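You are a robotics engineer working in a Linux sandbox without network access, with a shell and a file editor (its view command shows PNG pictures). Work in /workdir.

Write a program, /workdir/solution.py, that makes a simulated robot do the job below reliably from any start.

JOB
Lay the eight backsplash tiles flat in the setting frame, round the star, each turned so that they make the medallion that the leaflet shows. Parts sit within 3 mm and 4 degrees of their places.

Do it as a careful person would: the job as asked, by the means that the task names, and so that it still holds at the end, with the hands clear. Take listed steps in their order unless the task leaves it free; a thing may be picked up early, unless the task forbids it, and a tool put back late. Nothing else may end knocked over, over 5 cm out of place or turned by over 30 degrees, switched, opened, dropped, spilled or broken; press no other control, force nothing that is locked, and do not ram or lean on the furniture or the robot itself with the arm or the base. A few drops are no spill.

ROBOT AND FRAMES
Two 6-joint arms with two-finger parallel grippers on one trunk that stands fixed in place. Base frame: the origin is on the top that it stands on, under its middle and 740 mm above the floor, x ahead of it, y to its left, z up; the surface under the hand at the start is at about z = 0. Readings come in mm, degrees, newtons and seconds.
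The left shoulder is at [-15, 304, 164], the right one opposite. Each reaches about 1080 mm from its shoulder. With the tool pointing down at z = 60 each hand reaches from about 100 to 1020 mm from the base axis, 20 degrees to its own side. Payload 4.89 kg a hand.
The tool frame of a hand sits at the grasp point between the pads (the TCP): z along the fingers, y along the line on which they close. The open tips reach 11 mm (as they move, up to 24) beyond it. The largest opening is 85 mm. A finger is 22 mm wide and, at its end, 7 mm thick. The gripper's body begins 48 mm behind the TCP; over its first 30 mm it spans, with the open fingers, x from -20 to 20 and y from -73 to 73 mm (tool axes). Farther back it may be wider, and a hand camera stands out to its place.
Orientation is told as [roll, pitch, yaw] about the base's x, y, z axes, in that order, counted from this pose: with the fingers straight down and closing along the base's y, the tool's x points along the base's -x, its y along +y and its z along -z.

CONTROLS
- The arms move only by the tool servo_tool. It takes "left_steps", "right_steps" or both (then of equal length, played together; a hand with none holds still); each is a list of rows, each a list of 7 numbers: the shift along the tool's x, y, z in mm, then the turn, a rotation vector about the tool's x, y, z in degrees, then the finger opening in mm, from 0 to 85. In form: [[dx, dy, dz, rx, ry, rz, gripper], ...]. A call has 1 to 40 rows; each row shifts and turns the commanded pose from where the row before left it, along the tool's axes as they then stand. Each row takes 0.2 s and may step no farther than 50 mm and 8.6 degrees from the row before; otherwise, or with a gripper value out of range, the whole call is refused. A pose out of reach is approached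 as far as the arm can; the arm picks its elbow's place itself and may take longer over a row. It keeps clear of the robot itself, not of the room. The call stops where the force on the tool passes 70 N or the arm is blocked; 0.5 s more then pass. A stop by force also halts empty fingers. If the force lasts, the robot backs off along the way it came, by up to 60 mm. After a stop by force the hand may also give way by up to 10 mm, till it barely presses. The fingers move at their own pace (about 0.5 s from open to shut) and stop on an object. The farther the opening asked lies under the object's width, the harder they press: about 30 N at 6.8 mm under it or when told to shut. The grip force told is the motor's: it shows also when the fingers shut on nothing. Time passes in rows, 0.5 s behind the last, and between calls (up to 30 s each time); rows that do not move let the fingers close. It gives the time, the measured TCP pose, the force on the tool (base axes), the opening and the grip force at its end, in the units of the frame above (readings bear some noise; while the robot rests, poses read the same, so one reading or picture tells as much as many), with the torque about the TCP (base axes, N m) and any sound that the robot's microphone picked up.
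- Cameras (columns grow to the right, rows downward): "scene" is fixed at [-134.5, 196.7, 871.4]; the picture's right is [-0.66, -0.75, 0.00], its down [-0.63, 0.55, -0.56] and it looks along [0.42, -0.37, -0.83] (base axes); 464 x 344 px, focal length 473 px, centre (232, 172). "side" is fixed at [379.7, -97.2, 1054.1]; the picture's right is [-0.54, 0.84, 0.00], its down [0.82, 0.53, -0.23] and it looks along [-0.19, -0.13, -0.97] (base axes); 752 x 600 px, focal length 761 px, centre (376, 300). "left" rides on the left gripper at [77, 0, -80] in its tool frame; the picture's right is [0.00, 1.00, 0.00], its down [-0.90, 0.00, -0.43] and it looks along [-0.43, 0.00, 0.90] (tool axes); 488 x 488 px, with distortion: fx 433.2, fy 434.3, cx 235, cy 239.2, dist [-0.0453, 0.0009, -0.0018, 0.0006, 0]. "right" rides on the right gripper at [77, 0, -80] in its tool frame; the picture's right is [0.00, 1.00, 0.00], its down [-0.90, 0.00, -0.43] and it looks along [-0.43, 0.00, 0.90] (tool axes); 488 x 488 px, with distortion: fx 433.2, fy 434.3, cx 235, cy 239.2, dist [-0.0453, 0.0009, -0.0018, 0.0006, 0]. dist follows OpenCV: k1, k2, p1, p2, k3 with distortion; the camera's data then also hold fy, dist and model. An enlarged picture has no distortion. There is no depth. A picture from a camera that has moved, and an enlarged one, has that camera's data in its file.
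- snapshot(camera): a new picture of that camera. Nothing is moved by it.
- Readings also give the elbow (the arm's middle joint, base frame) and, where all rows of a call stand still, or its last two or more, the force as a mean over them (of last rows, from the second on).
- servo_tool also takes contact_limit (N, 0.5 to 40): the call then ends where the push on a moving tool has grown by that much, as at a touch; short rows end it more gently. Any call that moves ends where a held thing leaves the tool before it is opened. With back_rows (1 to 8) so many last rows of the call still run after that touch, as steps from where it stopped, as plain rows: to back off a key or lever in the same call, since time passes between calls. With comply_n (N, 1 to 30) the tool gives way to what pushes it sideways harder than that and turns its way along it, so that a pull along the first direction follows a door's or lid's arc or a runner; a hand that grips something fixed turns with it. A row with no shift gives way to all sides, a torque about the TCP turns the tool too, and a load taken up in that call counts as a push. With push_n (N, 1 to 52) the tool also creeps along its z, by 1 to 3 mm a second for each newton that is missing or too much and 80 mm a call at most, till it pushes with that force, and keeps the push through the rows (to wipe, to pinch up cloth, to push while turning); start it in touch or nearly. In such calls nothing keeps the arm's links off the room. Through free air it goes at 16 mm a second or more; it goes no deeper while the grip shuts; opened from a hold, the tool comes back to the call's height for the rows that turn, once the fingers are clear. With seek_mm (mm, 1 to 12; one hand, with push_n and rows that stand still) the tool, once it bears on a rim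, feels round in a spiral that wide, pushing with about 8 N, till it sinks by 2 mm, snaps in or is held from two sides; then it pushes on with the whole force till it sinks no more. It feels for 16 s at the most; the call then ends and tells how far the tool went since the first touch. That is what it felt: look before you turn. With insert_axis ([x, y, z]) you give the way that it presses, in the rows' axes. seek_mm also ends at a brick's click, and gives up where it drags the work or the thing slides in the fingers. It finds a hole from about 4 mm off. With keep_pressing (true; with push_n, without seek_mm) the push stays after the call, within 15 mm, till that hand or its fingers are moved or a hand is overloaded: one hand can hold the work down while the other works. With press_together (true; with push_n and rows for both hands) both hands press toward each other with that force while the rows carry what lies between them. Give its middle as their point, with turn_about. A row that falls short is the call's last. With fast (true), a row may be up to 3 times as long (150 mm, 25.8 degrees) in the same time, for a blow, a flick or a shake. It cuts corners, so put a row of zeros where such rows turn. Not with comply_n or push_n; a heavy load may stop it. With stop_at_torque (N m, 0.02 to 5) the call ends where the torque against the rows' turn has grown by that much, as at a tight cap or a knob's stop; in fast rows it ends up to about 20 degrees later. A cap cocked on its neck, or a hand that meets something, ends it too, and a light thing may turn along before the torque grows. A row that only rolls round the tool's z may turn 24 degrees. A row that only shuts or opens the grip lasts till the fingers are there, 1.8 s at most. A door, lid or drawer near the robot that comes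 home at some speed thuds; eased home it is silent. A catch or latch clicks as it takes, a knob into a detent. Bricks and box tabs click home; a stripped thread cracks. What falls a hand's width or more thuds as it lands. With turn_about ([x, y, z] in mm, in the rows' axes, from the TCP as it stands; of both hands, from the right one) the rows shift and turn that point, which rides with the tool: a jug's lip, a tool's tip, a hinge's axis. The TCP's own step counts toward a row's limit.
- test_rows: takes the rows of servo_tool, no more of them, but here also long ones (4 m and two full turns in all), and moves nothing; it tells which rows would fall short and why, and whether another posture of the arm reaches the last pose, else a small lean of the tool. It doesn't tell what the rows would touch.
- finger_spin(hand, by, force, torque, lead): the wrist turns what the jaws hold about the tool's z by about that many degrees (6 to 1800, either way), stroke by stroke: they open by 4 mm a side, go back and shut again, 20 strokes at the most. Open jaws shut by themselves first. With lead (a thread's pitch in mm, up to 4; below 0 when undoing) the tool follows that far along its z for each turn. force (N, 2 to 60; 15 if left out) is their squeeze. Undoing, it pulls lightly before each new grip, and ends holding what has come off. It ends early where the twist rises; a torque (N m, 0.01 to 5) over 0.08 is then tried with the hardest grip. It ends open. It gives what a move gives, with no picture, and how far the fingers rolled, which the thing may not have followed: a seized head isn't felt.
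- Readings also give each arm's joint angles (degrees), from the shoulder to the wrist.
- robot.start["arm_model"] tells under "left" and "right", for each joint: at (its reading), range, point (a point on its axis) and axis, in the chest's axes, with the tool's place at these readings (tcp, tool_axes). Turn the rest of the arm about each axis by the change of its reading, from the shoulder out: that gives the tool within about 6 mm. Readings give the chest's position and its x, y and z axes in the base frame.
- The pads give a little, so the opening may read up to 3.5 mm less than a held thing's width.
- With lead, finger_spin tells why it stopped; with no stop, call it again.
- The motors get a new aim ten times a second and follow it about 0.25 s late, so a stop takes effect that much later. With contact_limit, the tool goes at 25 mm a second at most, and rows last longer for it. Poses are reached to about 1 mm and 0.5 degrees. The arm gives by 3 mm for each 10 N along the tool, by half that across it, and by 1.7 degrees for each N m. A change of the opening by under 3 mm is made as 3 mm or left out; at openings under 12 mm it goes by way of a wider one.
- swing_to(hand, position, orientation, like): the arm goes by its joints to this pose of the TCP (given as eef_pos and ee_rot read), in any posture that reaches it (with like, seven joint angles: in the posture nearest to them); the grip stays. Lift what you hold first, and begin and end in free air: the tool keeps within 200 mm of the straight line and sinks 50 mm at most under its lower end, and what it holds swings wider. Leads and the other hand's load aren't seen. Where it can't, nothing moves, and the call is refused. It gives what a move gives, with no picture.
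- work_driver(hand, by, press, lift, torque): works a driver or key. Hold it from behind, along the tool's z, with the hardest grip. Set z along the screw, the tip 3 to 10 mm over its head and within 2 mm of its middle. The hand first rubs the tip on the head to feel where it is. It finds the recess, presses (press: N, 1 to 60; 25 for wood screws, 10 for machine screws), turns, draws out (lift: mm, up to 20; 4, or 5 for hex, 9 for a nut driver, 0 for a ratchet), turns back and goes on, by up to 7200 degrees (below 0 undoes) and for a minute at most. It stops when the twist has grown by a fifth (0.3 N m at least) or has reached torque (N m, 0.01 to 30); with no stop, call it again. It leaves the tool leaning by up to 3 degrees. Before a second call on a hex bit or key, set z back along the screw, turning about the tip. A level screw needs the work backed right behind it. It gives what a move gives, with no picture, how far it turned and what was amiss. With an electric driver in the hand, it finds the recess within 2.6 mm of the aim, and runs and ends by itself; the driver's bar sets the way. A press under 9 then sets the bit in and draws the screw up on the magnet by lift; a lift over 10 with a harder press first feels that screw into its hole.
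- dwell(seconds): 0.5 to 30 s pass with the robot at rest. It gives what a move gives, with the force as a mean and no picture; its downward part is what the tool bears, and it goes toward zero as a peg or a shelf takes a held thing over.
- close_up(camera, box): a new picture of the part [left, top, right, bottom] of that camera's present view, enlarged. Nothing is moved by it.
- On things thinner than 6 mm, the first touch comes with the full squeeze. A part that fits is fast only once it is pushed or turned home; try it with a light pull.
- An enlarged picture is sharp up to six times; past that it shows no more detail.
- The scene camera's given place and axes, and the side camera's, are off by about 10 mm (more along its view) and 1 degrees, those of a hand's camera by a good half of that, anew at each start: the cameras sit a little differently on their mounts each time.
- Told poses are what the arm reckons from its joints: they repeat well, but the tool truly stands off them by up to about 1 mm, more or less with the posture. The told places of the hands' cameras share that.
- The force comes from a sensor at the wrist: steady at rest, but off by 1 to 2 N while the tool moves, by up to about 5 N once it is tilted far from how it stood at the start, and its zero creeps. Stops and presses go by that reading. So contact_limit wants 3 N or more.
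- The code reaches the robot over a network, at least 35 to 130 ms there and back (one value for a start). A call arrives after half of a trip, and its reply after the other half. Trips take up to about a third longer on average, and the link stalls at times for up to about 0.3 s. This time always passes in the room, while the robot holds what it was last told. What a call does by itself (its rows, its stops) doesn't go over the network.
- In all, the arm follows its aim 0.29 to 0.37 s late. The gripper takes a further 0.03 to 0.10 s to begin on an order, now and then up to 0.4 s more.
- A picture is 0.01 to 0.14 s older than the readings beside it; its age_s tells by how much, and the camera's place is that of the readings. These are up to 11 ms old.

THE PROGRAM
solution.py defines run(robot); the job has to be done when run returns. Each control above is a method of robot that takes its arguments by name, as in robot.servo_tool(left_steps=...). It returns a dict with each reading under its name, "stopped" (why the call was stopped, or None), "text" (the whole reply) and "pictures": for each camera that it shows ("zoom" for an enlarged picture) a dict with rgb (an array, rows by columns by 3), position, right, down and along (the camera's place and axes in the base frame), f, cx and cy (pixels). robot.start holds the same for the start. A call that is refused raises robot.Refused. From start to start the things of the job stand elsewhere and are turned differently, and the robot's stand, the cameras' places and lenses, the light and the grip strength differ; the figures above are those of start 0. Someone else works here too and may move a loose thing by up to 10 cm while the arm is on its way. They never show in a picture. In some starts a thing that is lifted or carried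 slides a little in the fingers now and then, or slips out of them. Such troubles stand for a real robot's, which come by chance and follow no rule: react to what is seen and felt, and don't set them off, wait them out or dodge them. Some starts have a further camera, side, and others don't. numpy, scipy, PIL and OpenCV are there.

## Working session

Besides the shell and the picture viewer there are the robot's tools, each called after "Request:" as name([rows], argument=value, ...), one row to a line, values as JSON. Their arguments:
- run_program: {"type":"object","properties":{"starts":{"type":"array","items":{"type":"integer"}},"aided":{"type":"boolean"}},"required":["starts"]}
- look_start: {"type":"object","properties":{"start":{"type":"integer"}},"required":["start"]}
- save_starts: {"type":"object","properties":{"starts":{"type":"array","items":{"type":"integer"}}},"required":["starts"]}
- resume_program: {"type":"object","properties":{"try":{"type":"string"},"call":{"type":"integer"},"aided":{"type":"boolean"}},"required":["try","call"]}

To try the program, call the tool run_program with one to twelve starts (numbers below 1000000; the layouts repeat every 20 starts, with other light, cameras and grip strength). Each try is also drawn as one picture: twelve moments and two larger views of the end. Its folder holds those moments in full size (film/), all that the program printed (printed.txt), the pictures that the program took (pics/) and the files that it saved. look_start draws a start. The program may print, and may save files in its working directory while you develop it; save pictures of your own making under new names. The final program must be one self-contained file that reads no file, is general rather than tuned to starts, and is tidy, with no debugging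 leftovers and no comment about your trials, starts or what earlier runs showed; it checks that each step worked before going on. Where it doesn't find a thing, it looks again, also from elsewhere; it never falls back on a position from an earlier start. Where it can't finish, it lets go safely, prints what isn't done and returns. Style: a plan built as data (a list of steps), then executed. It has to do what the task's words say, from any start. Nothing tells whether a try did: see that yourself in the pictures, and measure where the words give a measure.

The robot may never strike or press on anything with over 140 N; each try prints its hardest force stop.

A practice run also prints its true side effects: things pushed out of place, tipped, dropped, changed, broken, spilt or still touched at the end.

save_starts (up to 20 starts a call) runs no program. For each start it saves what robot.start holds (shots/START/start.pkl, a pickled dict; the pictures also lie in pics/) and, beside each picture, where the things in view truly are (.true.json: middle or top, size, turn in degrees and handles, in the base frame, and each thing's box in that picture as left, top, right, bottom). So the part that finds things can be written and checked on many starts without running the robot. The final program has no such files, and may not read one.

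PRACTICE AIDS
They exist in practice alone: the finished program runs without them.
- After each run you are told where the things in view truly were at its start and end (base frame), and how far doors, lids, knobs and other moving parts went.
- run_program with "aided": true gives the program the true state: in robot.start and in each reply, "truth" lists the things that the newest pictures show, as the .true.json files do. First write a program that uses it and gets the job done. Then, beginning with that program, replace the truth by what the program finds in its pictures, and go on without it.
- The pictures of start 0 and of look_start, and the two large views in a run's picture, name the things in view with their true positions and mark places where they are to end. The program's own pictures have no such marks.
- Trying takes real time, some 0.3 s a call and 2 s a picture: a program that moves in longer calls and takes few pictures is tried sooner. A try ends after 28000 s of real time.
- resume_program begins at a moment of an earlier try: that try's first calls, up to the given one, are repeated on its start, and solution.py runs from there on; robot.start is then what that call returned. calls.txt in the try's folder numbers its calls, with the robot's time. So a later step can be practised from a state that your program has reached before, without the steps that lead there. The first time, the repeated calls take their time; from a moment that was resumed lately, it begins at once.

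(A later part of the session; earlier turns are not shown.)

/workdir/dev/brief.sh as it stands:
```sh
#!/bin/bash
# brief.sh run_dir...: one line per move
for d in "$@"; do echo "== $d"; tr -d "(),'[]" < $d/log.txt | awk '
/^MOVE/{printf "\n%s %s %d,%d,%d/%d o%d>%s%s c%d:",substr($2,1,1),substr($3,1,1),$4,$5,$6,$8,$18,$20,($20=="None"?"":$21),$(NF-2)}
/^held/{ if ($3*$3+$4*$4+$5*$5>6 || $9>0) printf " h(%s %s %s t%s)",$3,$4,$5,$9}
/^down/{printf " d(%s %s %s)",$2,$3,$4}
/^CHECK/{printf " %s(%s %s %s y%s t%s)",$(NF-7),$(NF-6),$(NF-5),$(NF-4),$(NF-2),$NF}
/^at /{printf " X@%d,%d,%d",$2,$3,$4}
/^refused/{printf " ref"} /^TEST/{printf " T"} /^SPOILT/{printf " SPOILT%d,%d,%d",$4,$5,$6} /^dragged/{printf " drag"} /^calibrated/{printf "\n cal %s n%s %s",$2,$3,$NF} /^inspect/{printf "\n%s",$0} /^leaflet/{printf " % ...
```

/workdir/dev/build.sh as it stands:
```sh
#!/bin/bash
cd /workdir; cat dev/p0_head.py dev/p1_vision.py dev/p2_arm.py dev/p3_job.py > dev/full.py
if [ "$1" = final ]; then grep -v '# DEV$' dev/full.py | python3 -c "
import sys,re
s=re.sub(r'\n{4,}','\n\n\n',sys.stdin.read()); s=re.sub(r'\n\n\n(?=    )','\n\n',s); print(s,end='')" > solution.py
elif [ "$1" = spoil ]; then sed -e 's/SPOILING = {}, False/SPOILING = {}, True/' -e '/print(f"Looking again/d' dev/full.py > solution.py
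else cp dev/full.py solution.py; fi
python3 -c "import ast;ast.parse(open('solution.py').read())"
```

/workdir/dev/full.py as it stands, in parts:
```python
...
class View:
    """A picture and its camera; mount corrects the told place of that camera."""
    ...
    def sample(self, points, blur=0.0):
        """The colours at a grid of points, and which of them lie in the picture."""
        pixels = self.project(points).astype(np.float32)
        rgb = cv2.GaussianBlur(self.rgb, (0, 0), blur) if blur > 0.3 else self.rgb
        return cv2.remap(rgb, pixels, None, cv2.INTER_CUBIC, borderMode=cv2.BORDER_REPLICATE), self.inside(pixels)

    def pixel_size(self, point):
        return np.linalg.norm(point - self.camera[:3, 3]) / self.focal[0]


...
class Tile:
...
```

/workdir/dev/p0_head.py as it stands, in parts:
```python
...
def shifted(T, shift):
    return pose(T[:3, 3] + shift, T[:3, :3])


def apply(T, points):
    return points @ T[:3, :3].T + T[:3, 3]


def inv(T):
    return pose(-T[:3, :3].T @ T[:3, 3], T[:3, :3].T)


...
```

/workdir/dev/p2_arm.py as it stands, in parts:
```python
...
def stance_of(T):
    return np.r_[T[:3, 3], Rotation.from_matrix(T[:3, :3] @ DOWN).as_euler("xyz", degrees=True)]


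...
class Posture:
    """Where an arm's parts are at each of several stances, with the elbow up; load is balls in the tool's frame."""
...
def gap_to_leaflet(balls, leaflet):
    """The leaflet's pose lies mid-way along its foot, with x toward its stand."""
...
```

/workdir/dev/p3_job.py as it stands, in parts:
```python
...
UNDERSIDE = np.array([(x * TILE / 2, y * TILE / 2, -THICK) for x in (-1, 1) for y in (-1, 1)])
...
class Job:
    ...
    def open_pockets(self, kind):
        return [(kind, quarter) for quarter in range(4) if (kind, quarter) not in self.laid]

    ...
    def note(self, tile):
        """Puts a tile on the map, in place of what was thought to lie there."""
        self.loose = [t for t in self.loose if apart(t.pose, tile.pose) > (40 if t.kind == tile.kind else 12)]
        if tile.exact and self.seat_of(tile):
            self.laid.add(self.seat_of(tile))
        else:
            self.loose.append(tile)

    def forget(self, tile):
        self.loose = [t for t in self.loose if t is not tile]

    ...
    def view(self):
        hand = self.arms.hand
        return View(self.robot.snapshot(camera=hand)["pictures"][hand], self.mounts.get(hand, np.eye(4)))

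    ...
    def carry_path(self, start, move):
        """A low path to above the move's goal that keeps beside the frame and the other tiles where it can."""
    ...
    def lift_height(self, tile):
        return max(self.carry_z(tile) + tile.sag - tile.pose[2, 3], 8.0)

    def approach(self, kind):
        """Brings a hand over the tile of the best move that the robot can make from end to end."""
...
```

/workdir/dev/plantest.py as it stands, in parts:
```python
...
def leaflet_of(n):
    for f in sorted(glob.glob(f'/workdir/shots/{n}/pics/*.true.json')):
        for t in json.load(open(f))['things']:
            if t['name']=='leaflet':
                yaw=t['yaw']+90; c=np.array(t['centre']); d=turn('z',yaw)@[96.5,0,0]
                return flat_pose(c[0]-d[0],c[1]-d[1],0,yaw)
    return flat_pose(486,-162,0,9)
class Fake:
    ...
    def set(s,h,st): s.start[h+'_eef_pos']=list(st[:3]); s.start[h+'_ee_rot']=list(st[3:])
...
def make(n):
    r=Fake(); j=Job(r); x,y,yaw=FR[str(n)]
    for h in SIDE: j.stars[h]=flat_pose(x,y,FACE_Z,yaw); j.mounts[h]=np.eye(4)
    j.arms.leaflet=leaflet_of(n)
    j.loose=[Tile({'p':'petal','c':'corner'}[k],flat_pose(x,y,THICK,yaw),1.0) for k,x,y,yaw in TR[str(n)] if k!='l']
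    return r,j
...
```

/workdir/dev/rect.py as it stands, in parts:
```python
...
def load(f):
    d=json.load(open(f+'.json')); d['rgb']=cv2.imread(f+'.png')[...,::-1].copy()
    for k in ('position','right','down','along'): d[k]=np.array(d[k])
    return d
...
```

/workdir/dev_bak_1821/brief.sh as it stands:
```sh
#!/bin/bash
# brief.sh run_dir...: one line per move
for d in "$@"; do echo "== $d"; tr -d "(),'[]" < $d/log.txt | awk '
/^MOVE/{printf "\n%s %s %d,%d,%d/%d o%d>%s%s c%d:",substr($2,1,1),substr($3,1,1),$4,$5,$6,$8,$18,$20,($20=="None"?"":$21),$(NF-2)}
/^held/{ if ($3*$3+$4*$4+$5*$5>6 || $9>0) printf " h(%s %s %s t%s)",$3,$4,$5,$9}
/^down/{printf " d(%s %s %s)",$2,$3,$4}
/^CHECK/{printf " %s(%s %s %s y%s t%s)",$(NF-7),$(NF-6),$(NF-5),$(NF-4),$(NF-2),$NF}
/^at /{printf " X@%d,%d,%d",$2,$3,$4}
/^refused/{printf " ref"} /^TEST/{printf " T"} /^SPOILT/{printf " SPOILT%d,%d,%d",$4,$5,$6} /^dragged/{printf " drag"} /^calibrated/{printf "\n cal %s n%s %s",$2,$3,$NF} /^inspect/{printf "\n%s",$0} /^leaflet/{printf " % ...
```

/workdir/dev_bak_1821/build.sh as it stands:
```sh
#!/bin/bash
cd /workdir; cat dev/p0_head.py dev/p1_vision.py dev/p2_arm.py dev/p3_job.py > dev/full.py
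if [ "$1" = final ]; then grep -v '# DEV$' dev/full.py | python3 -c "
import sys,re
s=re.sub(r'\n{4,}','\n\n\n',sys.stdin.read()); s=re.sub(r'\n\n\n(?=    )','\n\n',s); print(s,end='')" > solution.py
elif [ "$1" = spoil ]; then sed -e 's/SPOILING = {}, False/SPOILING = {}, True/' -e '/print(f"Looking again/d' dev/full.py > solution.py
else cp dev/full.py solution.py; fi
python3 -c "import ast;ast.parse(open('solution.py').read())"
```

```bash
cd /workdir; cat > dev/t8.py <<'E'
import sys; sys.path.insert(0,'/workdir/dev')
from plantest import *
S.log=lambda *a:None
for n in map(int,sys.argv[1:]):
    r,j=make(n); true=j.arms.leaflet; worst={}
    def rec(name,hand,p,load=()):
        g=gap_to_leaflet(Posture(hand,p,load).balls,true); 
        if g.min()<worst.get(name,(1e9,))[0]: worst[name]=(round(g.min()),np.asarray(p)[g.argmin()].round().astype(int).tolist())
    old=j.arms.play
    def play(path,**k):
        rec('free',j.arms.hand,np.array(path)); return old(path,**k)
    j.arms.play=play
    out=[]
    try:
      for kind in('petal','corner'):
        for _ in range(12):
            if not j.open_pockets(kind): break
            m=j.approach(kind); j.forget(m.tile)
            rec('grasp',m.hand,[stance_of(m.grasp)])
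            lifted=stance_of(shifted(m.grasp,(0,0,j.lift_height(m.tile))))
            rec('carry',m.hand,j.carry_path(lifted,m),[np.r_[c,0] for c in apply(inv(m.grip),UNDERSIDE)])
            out.append(m.hand[0]+('' if m.pocket else 'T'))
            r.set(m.hand,stance_of(shifted(m.goal@m.grip,(0,0,40))))
            if m.pocket: j.laid.add(m.pocket)
            else: j.note(Tile(kind,m.goal,1.0))
    except Trouble as e: out.append('FAIL')
    print(n,''.join(out),worst,flush=True)
E
(python3 dev/t8.py 0 1 2 3 4 5 6 7 8 9 > /tmp/a.txt & python3 dev/t8.py 10 11 12 13 14 15 16 17 18 19 > /tmp/b.txt; wait); cat /tmp/a.txt /tmp/b.txt
```

```text
0 rrrrrlll {'free': (64, [421, -17, 68, 0, 0, 0]), 'grasp': (44, [421, -17, 24, 0, 0, 0]), 'carry': (33, [434, -207, 60, 0, 0, 0])}
1 rrrlllllTr {'free': (97, [324, 68, 68, 0, 0, -167]), 'grasp': (77, [324, 68, 24, 0, 0, -167]), 'carry': (76, [351, -10, 60, 0, 0, 180])}
2 rrrlllll {'free': (86, [385, -242, 68, 0, 0, 33]), 'grasp': (65, [385, -242, 24, 0, 0, 33]), 'carry': (26, [434, -189, 60, 0, 0, -90])}
3 rrrlllll {'free': (84, [341, 27, 73, 0, 0, -164]), 'grasp': (71, [378, -294, 24, 0, 0, 68]), 'carry': (35, [435, -253, 60, 0, 0, 38])}
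4 rrrlllll {'free': (37, [451, -298, 72, 0, 0, 98]), 'grasp': (86, [518, -385, 24, 0, 0, 101]), 'carry': (52, [435, -287, 60, 0, 0, 1])}
5 rrlllllr {'free': (66, [425, 108, 68, 0, 0, -97]), 'grasp': (49, [425, 108, 24, 0, 0, -97]), 'carry': (68, [338, -225, 60, 0, 0, 69])}
6 rrrrrrrl {'free': (53, [405, -184, 68, 0, 0, 109]), 'grasp': (33, [405, -184, 24, 0, 0, 109]), 'carry': (46, [405, -184, 60, 0, 0, 86])}
7 rrlllllr {'free': (79, [328, -275, 68, 0, 0, -73]), 'grasp': (58, [328, -275, 24, 0, 0, -73]), 'carry': (30, [382, -20, 60, 0, 0, -4])}
8 rrrrrrrl {'free': (79, [376, -266, 68, 0, 0, 6]), 'grasp': (59, [376, -266, 24, 0, 0, 6]), 'carry': (59, [374, -259, 60, 0, 0, 14])}
9 rrllllll {'free': (72, [412, -327, 68, 0, 0, -83]), 'grasp': (51, [412, -327, 24, 0, 0, -83]), 'carry': (49, [433, -32, 60, 0, 0, 0])}
10 rrrlllll {'free': (75, [358, 37, 68, 0, 0, -141]), 'grasp': (57, [358, 37, 24, 0, 0, -141]), 'carry': (22, [420, 22, 60, 0, 0, -1])}
11 rrrrTrrrrl {'free': (77, [368, -241, 72, 0, 0, 72]), 'grasp': (65, [381, 157, 24, 0, 0, -75]), 'carry': (27, [436, -94, 60, 0, 0, 0])}
12 rrrlllll {'free': (76, [400, 154, 68, 0, 0, 144]), 'grasp': (56, [400, 154, 24, 0, 0, 144]), 'carry': (83, [353, -191, 60, 0, 0, -171])}
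13 rrrlllll {'free': (58, [382, -319, 68, 0, 0, -68]), 'grasp': (39, [382, -319, 24, 0, 0, -68]), 'carry': (39, [436, 5, 60, 0, 0, 0])}
14 rrrrrrrl {'free': (54, [393, -411, 68, 0, 0, 128]), 'grasp': (35, [393, -411, 24, 0, 0, 128]), 'carry': (52, [378, -316, 60, 0, 0, 147])}
15 rrrrTlllll {'free': (63, [343, -189, 78, 0, 0, -172]), 'grasp': (99, [362, 50, 24, 0, 0, -2]), 'carry': (36, [435, -290, 60, 0, 0, 90])}
16 rrrllllr {'free': (65, [411, -250, 68, 0, 0, 7]), 'grasp': (45, [411, -250, 24, 0, 0, 7]), 'carry': (32, [436, -187, 60, 0, 0, 0])}
17 rrlrTrrrrr {'free': (62, [400, -329, 68, 0, 0, 2]), 'grasp': (42, [400, -329, 24, 0, 0, 2]), 'carry': (41, [396, -326, 60, 0, 0, -6])}
18 rrrllllr {'free': (35, [359, -64, 102, 0, 0, -83]), 'grasp': (56, [410, 61, 24, 0, 0, 64]), 'carry': (25, [350, -52, 60, 0, 0, -90])}
19 rrllllll {'free': (60, [424, -281, 68, 0, 0, -77]), 'grasp': (40, [424, -281, 24, 0, 0, -77]), 'carry': (65, [412, -260, 60, 0, 0, -79])}
```

```bash
cd /workdir; dev/build.sh spoil
```

```text
(no output)
```

Request:
run_program(starts=[15,17,1004,1018])

```text
start 15: the program ran to its end; ended at 550 s after 370 calls; force stops 0; side effects: none; picture: runs/017_start15/film.png
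truly, at the start (base frame, mm): petal tile middle [309.0, 182.0, 6.0], turned 32.0 degrees; petal tile middle [403.0, -348.0, 6.0], turned -3.0 degrees; petal tile middle [105.0, 179.0, 6.0], turned -167.0 degrees; petal tile middle [188.0, -470.0, 6.0], turned -75.0 degrees; corner tile middle [265.0, -349.0, 6.0], turned -147.0 degrees; corner tile middle [362.0, 50.0, 6.0], turned 178.0 degrees; corner tile middle [248.0, 1.0, 6.0], turned 177.0 degrees; corner tile middle [91.0, -263.0, 6.0], turned -36.0 degrees; leaflet middle [568.0, -33.0, 133.0], turned -100.0 degrees
truly, at the end (base frame, mm): petal tile middle [296.0, -94.0, 21.0], turned 0.0 degrees; petal tile middle [351.0, -150.0, 21.0], turned -89.0 degrees; petal tile middle [238.0, -151.0, 21.0], turned 90.0 degrees; petal tile middle [294.0, -207.0, 21.0], turned 180.0 degrees; corner tile middle [351.0, -208.0, 21.0], turned 180.0 degrees; corner tile middle [237.0, -93.0, 21.0], turned -1.0 degrees; corner tile middle [351.0, -94.0, 21.0], turned -90.0 degrees; corner tile middle [239.0, -208.0, 21.0], turned 90.0 degrees; leaflet middle [568.0, -33.0, 133.0], turned -100.0 degrees
All eight tiles lie in their pockets, and the hands are clear.

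start 17: the program ran to its end; ended at 511 s after 332 calls; force stops 0; side effects: none; picture: runs/017_start17/film.png
truly, at the start (base frame, mm): petal tile middle [253.0, 25.0, 6.0], turned 100.0 degrees; petal tile middle [237.0, -344.0, 6.0], turned 8.0 degrees; petal tile middle [375.0, 134.0, 6.0], turned 134.0 degrees; petal tile middle [267.0, -547.0, 6.0], turned 122.0 degrees; corner tile middle [134.0, -154.0, 6.0], turned 35.0 degrees; corner tile middle [121.0, 80.0, 6.0], turned -36.0 degrees; corner tile middle [244.0, 212.0, 6.0], turned 31.0 degrees; corner tile middle [400.0, -329.0, 6.0], turned -88.0 degrees; leaflet middle [549.0, -190.0, 133.0], turned -90.0 degrees
truly, at the end (base frame, mm): petal tile middle [238.0, -150.0, 21.0], turned 90.0 degrees; petal tile middle [295.0, -208.0, 21.0], turned -180.0 degrees; petal tile middle [295.0, -94.0, 21.0], turned 0.0 degrees; petal tile middle [351.0, -150.0, 21.0], turned -90.0 degrees; corner tile middle [237.0, -94.0, 21.0], turned 0.0 degrees; corner tile middle [351.0, -93.0, 21.0], turned -90.0 degrees; corner tile middle [238.0, -207.0, 21.0], turned 91.0 degrees; corner tile middle [351.0, -207.0, 21.0], turned 180.0 degrees; leaflet middle [549.0, -190.0, 133.0], turned -90.0 degrees
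All eight tiles lie in their pockets, and the hands are clear.

start 1004: the program ran to its end; ended at 494 s after 349 calls; force stops 0; side effects: none; picture: runs/017_start1004/film.png
truly, at the start (base frame, mm): petal tile middle [259.0, 190.0, 6.0], turned 168.0 degrees; petal tile middle [267.0, -455.0, 6.0], turned 91.0 degrees; petal tile middle [282.0, 92.0, 6.0], turned 81.0 degrees; petal tile middle [518.0, -385.0, 6.0], turned -169.0 degrees; corner tile middle [136.0, -238.0, 6.0], turned -70.0 degrees; corner tile middle [143.0, -4.0, 6.0], turned -139.0 degrees; corner tile middle [320.0, 13.0, 6.0], turned -89.0 degrees; corner tile middle [308.0, -341.0, 6.0], turned -145.0 degrees; leaflet middle [598.0, -55.0, 133.0], turned -90.0 degrees
truly, at the end (base frame, mm): petal tile middle [237.0, -150.0, 21.0], turned 90.0 degrees; petal tile middle [353.0, -150.0, 21.0], turned -90.0 degrees; petal tile middle [295.0, -94.0, 21.0], turned 0.0 degrees; petal tile middle [296.0, -207.0, 21.0], turned -180.0 degrees; corner tile middle [239.0, -206.0, 21.0], turned 90.0 degrees; corner tile middle [237.0, -93.0, 21.0], turned 0.0 degrees; corner tile middle [353.0, -94.0, 21.0], turned -90.0 degrees; corner tile middle [351.0, -206.0, 21.0], turned 180.0 degrees
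All eight tiles lie in their pockets, and the hands are clear.

start 1018: the program ran to its end; ended at 533 s after 344 calls; force stops 0; side effects: none; picture: runs/017_start1018/film.png
truly, at the start (base frame, mm): petal tile middle [89.0, -25.0, 6.0], turned -93.0 degrees; petal tile middle [118.0, -121.0, 6.0], turned 111.0 degrees; petal tile middle [350.0, 250.0, 6.0], turned -103.0 degrees; petal tile middle [92.0, -306.0, 6.0], turned 44.0 degrees; corner tile middle [276.0, -302.0, 6.0], turned 6.0 degrees; corner tile middle [410.0, 61.0, 6.0], turned 64.0 degrees; corner tile middle [193.0, 44.0, 6.0], turned 159.0 degrees; corner tile middle [298.0, -526.0, 6.0], turned -130.0 degrees; leaflet middle [553.0, -240.0, 133.0], turned -74.0 degrees
truly, at the end (base frame, mm): petal tile middle [296.0, -208.0, 21.0], turned -180.0 degrees; petal tile middle [239.0, -150.0, 21.0], turned 89.0 degrees; petal tile middle [352.0, -150.0, 21.0], turned -89.0 degrees; petal tile middle [296.0, -93.0, 21.0], turned 0.0 degrees; corner tile middle [239.0, -206.0, 21.0], turned 90.0 degrees; corner tile middle [351.0, -94.0, 21.0], turned -90.0 degrees; corner tile middle [237.0, -94.0, 21.0], turned 0.0 degrees; corner tile middle [351.0, -207.0, 21.0], turned 179.0 degrees; leaflet middle [553.0, -240.0, 133.0], turned -74.0 degrees
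All eight tiles lie in their pockets, and the hands are clear.
```

```bash
cd /workdir; dev/brief.sh runs/017_*
```

```text
== runs/017_start1004
 leaflet 0.91 507.0 -51.0 0.0 yaw 0.0 tilt 0.0
 cal right n6 0.29 leaflet 0.94 504.0 -51.0 0.0 yaw 0.0 tilt 0.0
r p 282,93,12/81 o64>petal0 c24: h(0.1 -0.2 -2.8 t0.0) SPOILT3,-4,0 X@298,-98,61
r p 298,-97,31/1 o64>petal0 c0:
r p 298,-97,31/1 o64>petal0 c0: d(0.3 0.3 2.8) True(0.5 0.3 -0.1 y0.0 t0.3)
r p 517,-381,12/-168 o64>petal2 c28: X@417,-303,59
r p 461,-339,12/-177 o64>petal2 c21: SPOILT0,2,-1 X@295,-203,59
r p 294,-203,31/179 o64>petal2 c0:
r p 295,-204,28/179 o20>petal2 c1: drag True(-0.2 0.7 -0.2 y-0.1 t0.3)
r p 258,192,12/168 o64>petal1 c39: SPOILT5,0,-2 X@243,-150,59
r p 237,-149,31/90 o64>petal1 c0:
 cal left n6 0.3
l p 266,-454,12/92 o64>petal3 c83: SPOILT-5,0,-4 X@345,-150,58
l p 347,-148,31/-98 o64>petal3 c1:
l p 348,-148,33/-98 o20>petal3 c5: drag False(-0.3 -1.9 2.2 y-1.6 t5.2)
l p 350,-151,29/-91 o20>petal3 c13: drag True(0.0 1.4 -0.7 y-0.1 t0.3)
l c 320,12,12/-88 o64>corner3 c11: SPOILT-3,4,0 X@349,-90,59
l c 349,-89,31/-89 o20>corner3 c6:
l c 349,-90,31/-89 o20>corner3 c4: drag True(0.6 1.1 -0.8 y-0.1 t0.6)
l c 309,-340,12/-144 o64>corner2 c16: X@308,-342,59
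l c 308,-342,12/-146 o64>corner2 c16: SPOILT5,1,2 X@357,-206,59
l c 355,-207,31/-180 o20>corner2 c3:
l c 355,-208,29/179 o20>corner2 c2: drag True(0.8 -0.8 -0.7 y-0.1 t0.7)
l c 136,-238,12/-69 o64>corner1 c21: SPOILT1,-4,0 X@240,-210,59
l c 239,-210,31/91 o20>corner1 c3:
l c 238,-210,29/90 o20>corner1 c2: drag True(0.6 -0.5 -0.5 y-0.6 t1.3)
l c 140,-4,12/-138 o64>corner0 c22: X@142,-3,67
l c 186,40,12/-136 o64>corner0 c23: h(0.7 -1.4 -3.9 t0.0) SPOILT5,0,1 X@244,-93,63
l c 243,-94,31/1 o20>corner0 c3:
l c 244,-94,32/1 o20>corner0 c4: drag False(4.3 0.2 6.1 y1.3 t14.1)
l c 243,-94,33/1 o20>corner0 c16: drag False(3.3 0.5 2.8 y0.0 t5.5)
l c 242,-94,29/0 o20>corner0 c27: drag True(-0.9 0.6 -0.2 y-0.1 t0.6)
inspect 0.99 0.99 0.82 0.91 0.99 1.0 0.99 0.85
== runs/017_start1018
 leaflet 0.85 459.0 -267.0 0.0 yaw 16.0 tilt 0.0
 cal right n6 0.26 leaflet 0.84 465.0 -270.0 0.0 yaw 16.0 tilt 0.0
r p 119,-120,12/111 o64>petal1 c13: SPOILT-2,-3,-1 X@236,-153,58
r p 239,-150,31/89 o64>petal1 c0:
r p 351,250,12/-102 o64>petal3 c40: SPOILT4,1,2 X@357,-148,58
r p 352,-149,31/-88 o64>petal3 c0:
r p 90,-25,12/-93 o64>petal2 c68: X@96,-26,59
r p 90,-26,12/-98 o64>petal2 c101: SPOILT-6,0,0 X@289,-215,58
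r p 290,-206,31/-179 o64>petal2 c0:
r p 291,-206,28/-179 o20>petal2 c4: drag False(2.8 0.7 2.0 y-0.1 t5.5)
r p 292,-207,29/-179 o20>petal2 c14: drag True(-0.2 1.0 -0.7 y0.0 t0.7)
 cal left n6 0.28 T ref
l p 93,-306,12/44 o64>None c35: h(-1.3 -0.3 -4.9 t13.0) h(-2.5 0.9 -4.1 t11.7) d(-0.7 0.2 3.4) False(0.0 0.0 0.0 y0.5 t0.0)
l p 175,-319,12/44 o64>petal0 c43: h(0.0 0.7 -5.2 t0.0) SPOILT0,2,1 X@296,-91,64
l p 305,-87,31/-2 o64>petal0 c1:
l p 304,-87,30/-3 o64>petal0 c1: d(-0.1 0.3 2.6) True(0.5 0.4 -1.1 y-0.4 t0.4)
l c 276,-302,12/6 o64>corner1 c15: SPOILT0,-3,-1 X@237,-210,59
l c 238,-211,31/89 o20>corner1 c4:
l c 237,-210,28/89 o20>corner1 c3: drag False(-3.1 -0.8 1.7 y-0.4 t5.8)
l c 239,-209,28/89 o20>corner1 c15: drag True(0.5 -1.3 -0.1 y0.0 t1.6)
l c 193,44,12/159 o64>corner0 c25: SPOILT-3,3,0 X@234,-89,58
l c 238,-88,31/1 o20>corner0 c5:
l c 238,-88,29/0 o20>corner0 c4: drag False(0.5 1.6 2.1 y-0.0 t5.3)
l c 239,-91,29/0 o20>corner0 c13: drag True(-1.1 -1.0 -0.5 y-0.1 t0.2)
l c 412,60,12/63 o64>corner3 c27: h(-1.1 1.3 -3.3 t0.0) SPOILT0,7,0 X@351,-86,62
l c 352,-87,31/-90 o20>corner3 c6:
l c 352,-87,30/-90 o20>corner3 c6: drag True(0.2 -1.0 -0.3 y0.1 t0.6)
r c 299,-525,12/-129 o64>corner2 c88: SPOILT0,-2,-1 X@351,-217,59
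r c 352,-210,31/178 o20>corner2 c3:
r c 351,-210,28/178 o20>corner2 c3: drag True(0.7 0.5 -0.6 y-0.7 t0.7)
inspect 0.87 1.0 0.52 0.82 0.99 1.0 1.0 0.98
inspect 0.99
== runs/017_start15
 leaflet 0.85 471.0 -18.0 0.0 yaw -10.0 tilt 0.0
 cal right n6 0.22 leaflet 0.87 474.0 -15.0 0.0 yaw -10.0 tilt 0.0
r p 402,-346,12/-2 o64>petal3 c26: SPOILT7,-1,-9 X@358,-151,59
r p 363,-158,31/-89 o64>petal3 c1:
r p 363,-159,30/-89 o64>petal3 c1: d(-0.3 0.2 2.6) True(0.4 0.1 -1.0 y0.2 t0.2)
r p 308,183,12/32 o64>petal0 c29: SPOILT-5,0,0 X@288,-92,58
r p 289,-93,31/0 o64>petal0 c0:
r p 289,-92,28/1 o20>petal0 c4: drag True(1.6 -0.3 -0.8 y-0.1 t0.3)
r p 103,179,12/-166 o64>petal1 c42: SPOILT-4,-2,0 X@233,-152,59
r p 232,-151,31/90 o64>petal1 c0:
r p 233,-152,31/90 o64>petal1 c0: d(-0.2 0.5 2.4) True(-0.1 0.4 -0.5 y-0.1 t0.4)
r p 189,-469,12/-74 o64>None c68: d(-0.1 0.1 0.0) False(-0.1 0.7 0.0 y-0.0 t0.0)
 cal left n6 0.29
l p 250,-444,12/-74 o64>petal2 c81: SPOILT5,0,0 X@300,-206,57
l p 300,-205,31/-179 o64>petal2 c0:
l p 300,-206,28/-179 o20>petal2 c4: drag False(-2.6 0.1 1.4 y-0.1 t5.0)
l p 298,-206,28/-179 o20>petal2 c14: drag True(1.7 0.5 -0.8 y-0.0 t0.3)
l c 265,-347,12/-147 o64>corner2 c18: SPOILT3,6,0 X@355,-199,58
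l c 353,-201,31/-175 o20>corner2 c4:
l c 353,-202,31/-176 o20>corner2 c3: drag True(1.6 1.7 -1.0 y-0.3 t1.3)
l c 246,2,12/177 o64>corner3 c20: SPOILT6,4,2 X@358,-87,59
l c 357,-86,31/-86 o20>corner3 c8:
l c 357,-87,31/-87 o20>corner3 c8: drag True(1.2 -0.3 -0.8 y-0.2 t0.6)
l c 91,-262,12/-35 o64>corner1 c24: SPOILT-5,0,0 X@231,-206,60
l c 231,-205,31/88 o20>corner1 c7:
l c 231,-205,28/87 o20>corner1 c7: drag False(1.0 2.6 1.5 y-1.3 t3.8)
l c 236,-205,28/89 o20>corner1 c14: drag True(0.0 -0.1 -0.0 y-0.1 t0.4)
l c 359,51,12/178 o64>corner0 c30: SPOILT3,3,0 X@240,-91,59
l c 237,-91,31/0 o20>corner0 c1:
inspect 0.99 0.6 0.42 0.98 0.53 0.98 0.98 0.98
inspect 0.99 0.96
== runs/017_start17
 leaflet 0.88 447.0 -180.0 0.0 yaw 0.0 tilt 0.0
 cal right n6 0.29 leaflet 0.9 453.0 -189.0 0.0 yaw 0.0 tilt 0.0
r p 252,25,12/100 o64>petal1 c18: SPOILT-3,-5,-1 X@234,-155,58
r p 234,-155,31/88 o64>petal1 c0:
r p 235,-155,31/88 o64>petal1 c0: d(0.4 -0.2 3.0) True(0.2 -0.7 -1.5 y0.2 t0.7)
r p 374,134,12/134 o64>petal0 c33: SPOILT7,0,11 X@303,-95,58
r p 300,-91,31/12 o64>petal0 c1:
r p 301,-92,35/11 o20>petal0 c6: drag False(1.7 -0.9 5.1 y6.3 t13.8)
r p 296,-94,32/6 o64>petal0 c8: d(0.1 -0.3 1.9) True(0.0 -0.3 -0.3 y0.2 t0.3)
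 cal left n6 0.22
l p 236,-343,12/8 o64>petal2 c66: SPOILT3,0,0 X@299,-206,58
l p 299,-203,31/-178 o64>petal2 c0:
l p 299,-205,28/-179 o20>petal2 c3: drag True(1.6 1.0 -0.9 y0.0 t0.4)
r p 265,-546,12/122 o64>None c55: d(-0.7 -0.6 0.0) False(-0.4 -0.3 0.0 y-0.4 t0.0)
r p 325,-520,12/121 o64>petal3 c47: SPOILT3,2,-1 X@355,-148,58
r p 354,-149,31/-88 o64>petal3 c0:
r p 354,-149,29/-88 o20>petal3 c3: drag True(-0.3 -0.6 -0.4 y0.1 t0.4)
r c 134,-152,12/35 o64>corner0 c14: SPOILT-3,7,0 X@233,-85,59
r c 233,-85,31/0 o20>corner0 c8:
r c 234,-85,31/0 o20>corner0 c8: drag False(0.2 2.2 2.6 y1.1 t6.0)
r c 238,-91,29/1 o20>corner0 c14: drag True(-0.5 -0.4 -0.3 y-0.1 t0.6)
r c 401,-325,12/-87 o64>corner2 c19: SPOILT2,4,1 X@354,-202,58
r c 353,-201,31/-178 o20>corner2 c5:
r c 353,-202,31/-179 o20>corner2 c5: drag True(1.0 0.5 -0.3 y-0.2 t1.2)
r c 119,80,12/-35 o64>corner3 c32: SPOILT4,0,0 X@355,-93,57
r c 352,-92,31/-90 o20>corner3 c1:
r c 353,-93,28/-90 o20>corner3 c2: drag True(-0.2 -0.6 -0.1 y0.0 t0.2)
r c 243,211,12/31 o64>corner1 c45: SPOILT3,0,-7 X@241,-206,57
r c 238,-206,31/90 o20>corner1 c0:
inspect 0.75 1.0 0.99 0.98 0.99 0.99 0.82 0.89
```

```bash
cd /workdir; cat > dev/t9.py <<'E'
import sys; sys.path.insert(0,'/workdir/dev')
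from plantest import *
ims=[]
for n in range(20):
    L=leaflet_of(n); st=pickle.load(open(f'/workdir/shots/{n}/start.pkl','rb'))
    u,v=np.meshgrid(np.arange(210,-210,-1.0),np.arange(297,0,-1.0))
    pts=apply(L,np.stack([v*np.cos(np.radians(63)),u,v*np.sin(np.radians(63))],-1))
    best=None
    cands=[View(p) for p in st['pictures'].values()]
    for f in sorted(glob.glob(f'/workdir/runs/0[01]*_start{n}/pics/*_right.json'))[:0]: pass
    for V in cands:
        c,seen=V.sample(pts); s=(seen*(c.min(-1)>110)).mean()/V.pixel_size(pts[150,210])**.5
        if best is None or s>best[0]: best=(s,c*seen[...,None])
    im=np.clip(best[1],0,255).astype(np.uint8)[...,::-1].copy(); cv2.putText(im,str(n),(4,22),0,.8,(0,200,0),2); ims.append(im)
cv2.imwrite('/workdir/pics/z.png',np.vstack([np.hstack(ims[i:i+4]) for i in range(0,20,4)]))
E
dev/build.sh; python3 dev/t9.py
```

```text
(no output)
```

View /workdir/pics/z.png

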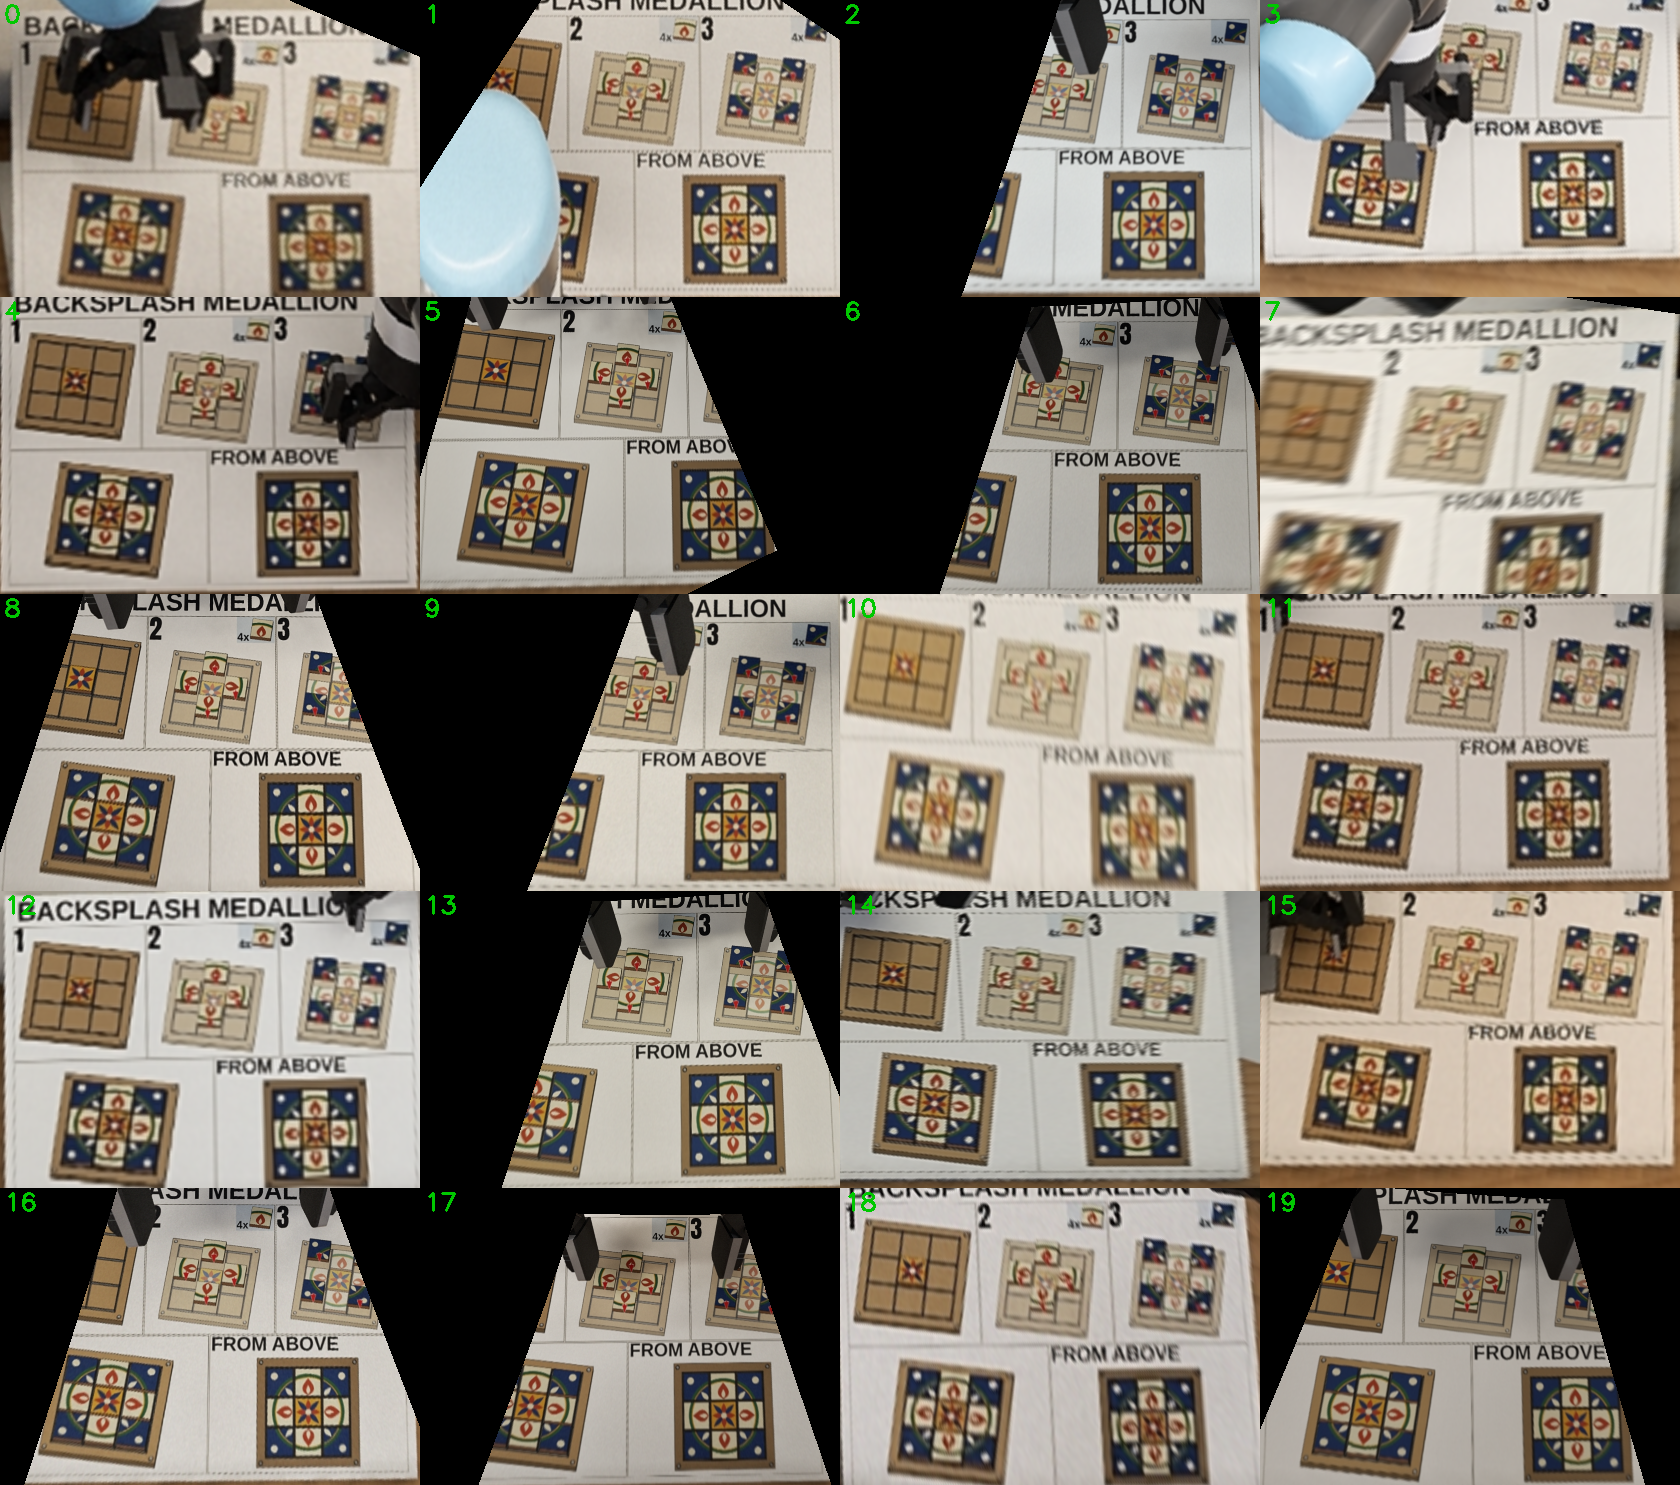

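```bash
cd /workdir; dev/build.sh final; awk 'length>120{print FILENAME": "FNR": "length": "$0}' solution.py; grep -nE "DEV|log\(|show\(|SPOIL|spoil|open\(" solution.py; python3 -m pyflakes solution.py 2>&1 | head; python3 -m pycodestyle --max-line-length=120 solution.py 2>&1 | head; wc solution.py
```

```text
solution.py: 165: 121:         bent = [x * radial + 2 * p1 * x * y + p2 * (r2 + 2 * x * x), y * radial + p1 * (r2 + 2 * y * y) + 2 * p2 * x * y]
solution.py: 720: 126:         tiles += [t for t in on_table if self.off_frame(t.pose[:3, 3]) > 0 and all(apart(t.pose, u.pose) > 30 for u in tiles)]
solution.py: 733: 134:             matches = [m for dz in (0, -10, 10) for m in match_tiles(view, [tile.kind], z + dz, (x - 25, y - 25, x + 25, y + 25))[:1]]
solution.py: 734: 122:             found = max([found] + [fit_tile(view, m.kind, m.pose, level=False) for m in matches], key=lambda t: t.support)
solution.py: 879: 128:             move.goal = next((T for T in goals if self.room_at(move.hand, T @ move.grip) >= 5 and self.is_handy(tile, T)), None)
solution.py: 906: 123:             shifts = [turn("z", direction) @ [length, 0, 0] for length in (40, 70, 100) for direction in range(0, 360, 30)]
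python3.13: No module named pyflakes
python3.13: No module named pycodestyle
 1121  6692 54993 solution.py
```

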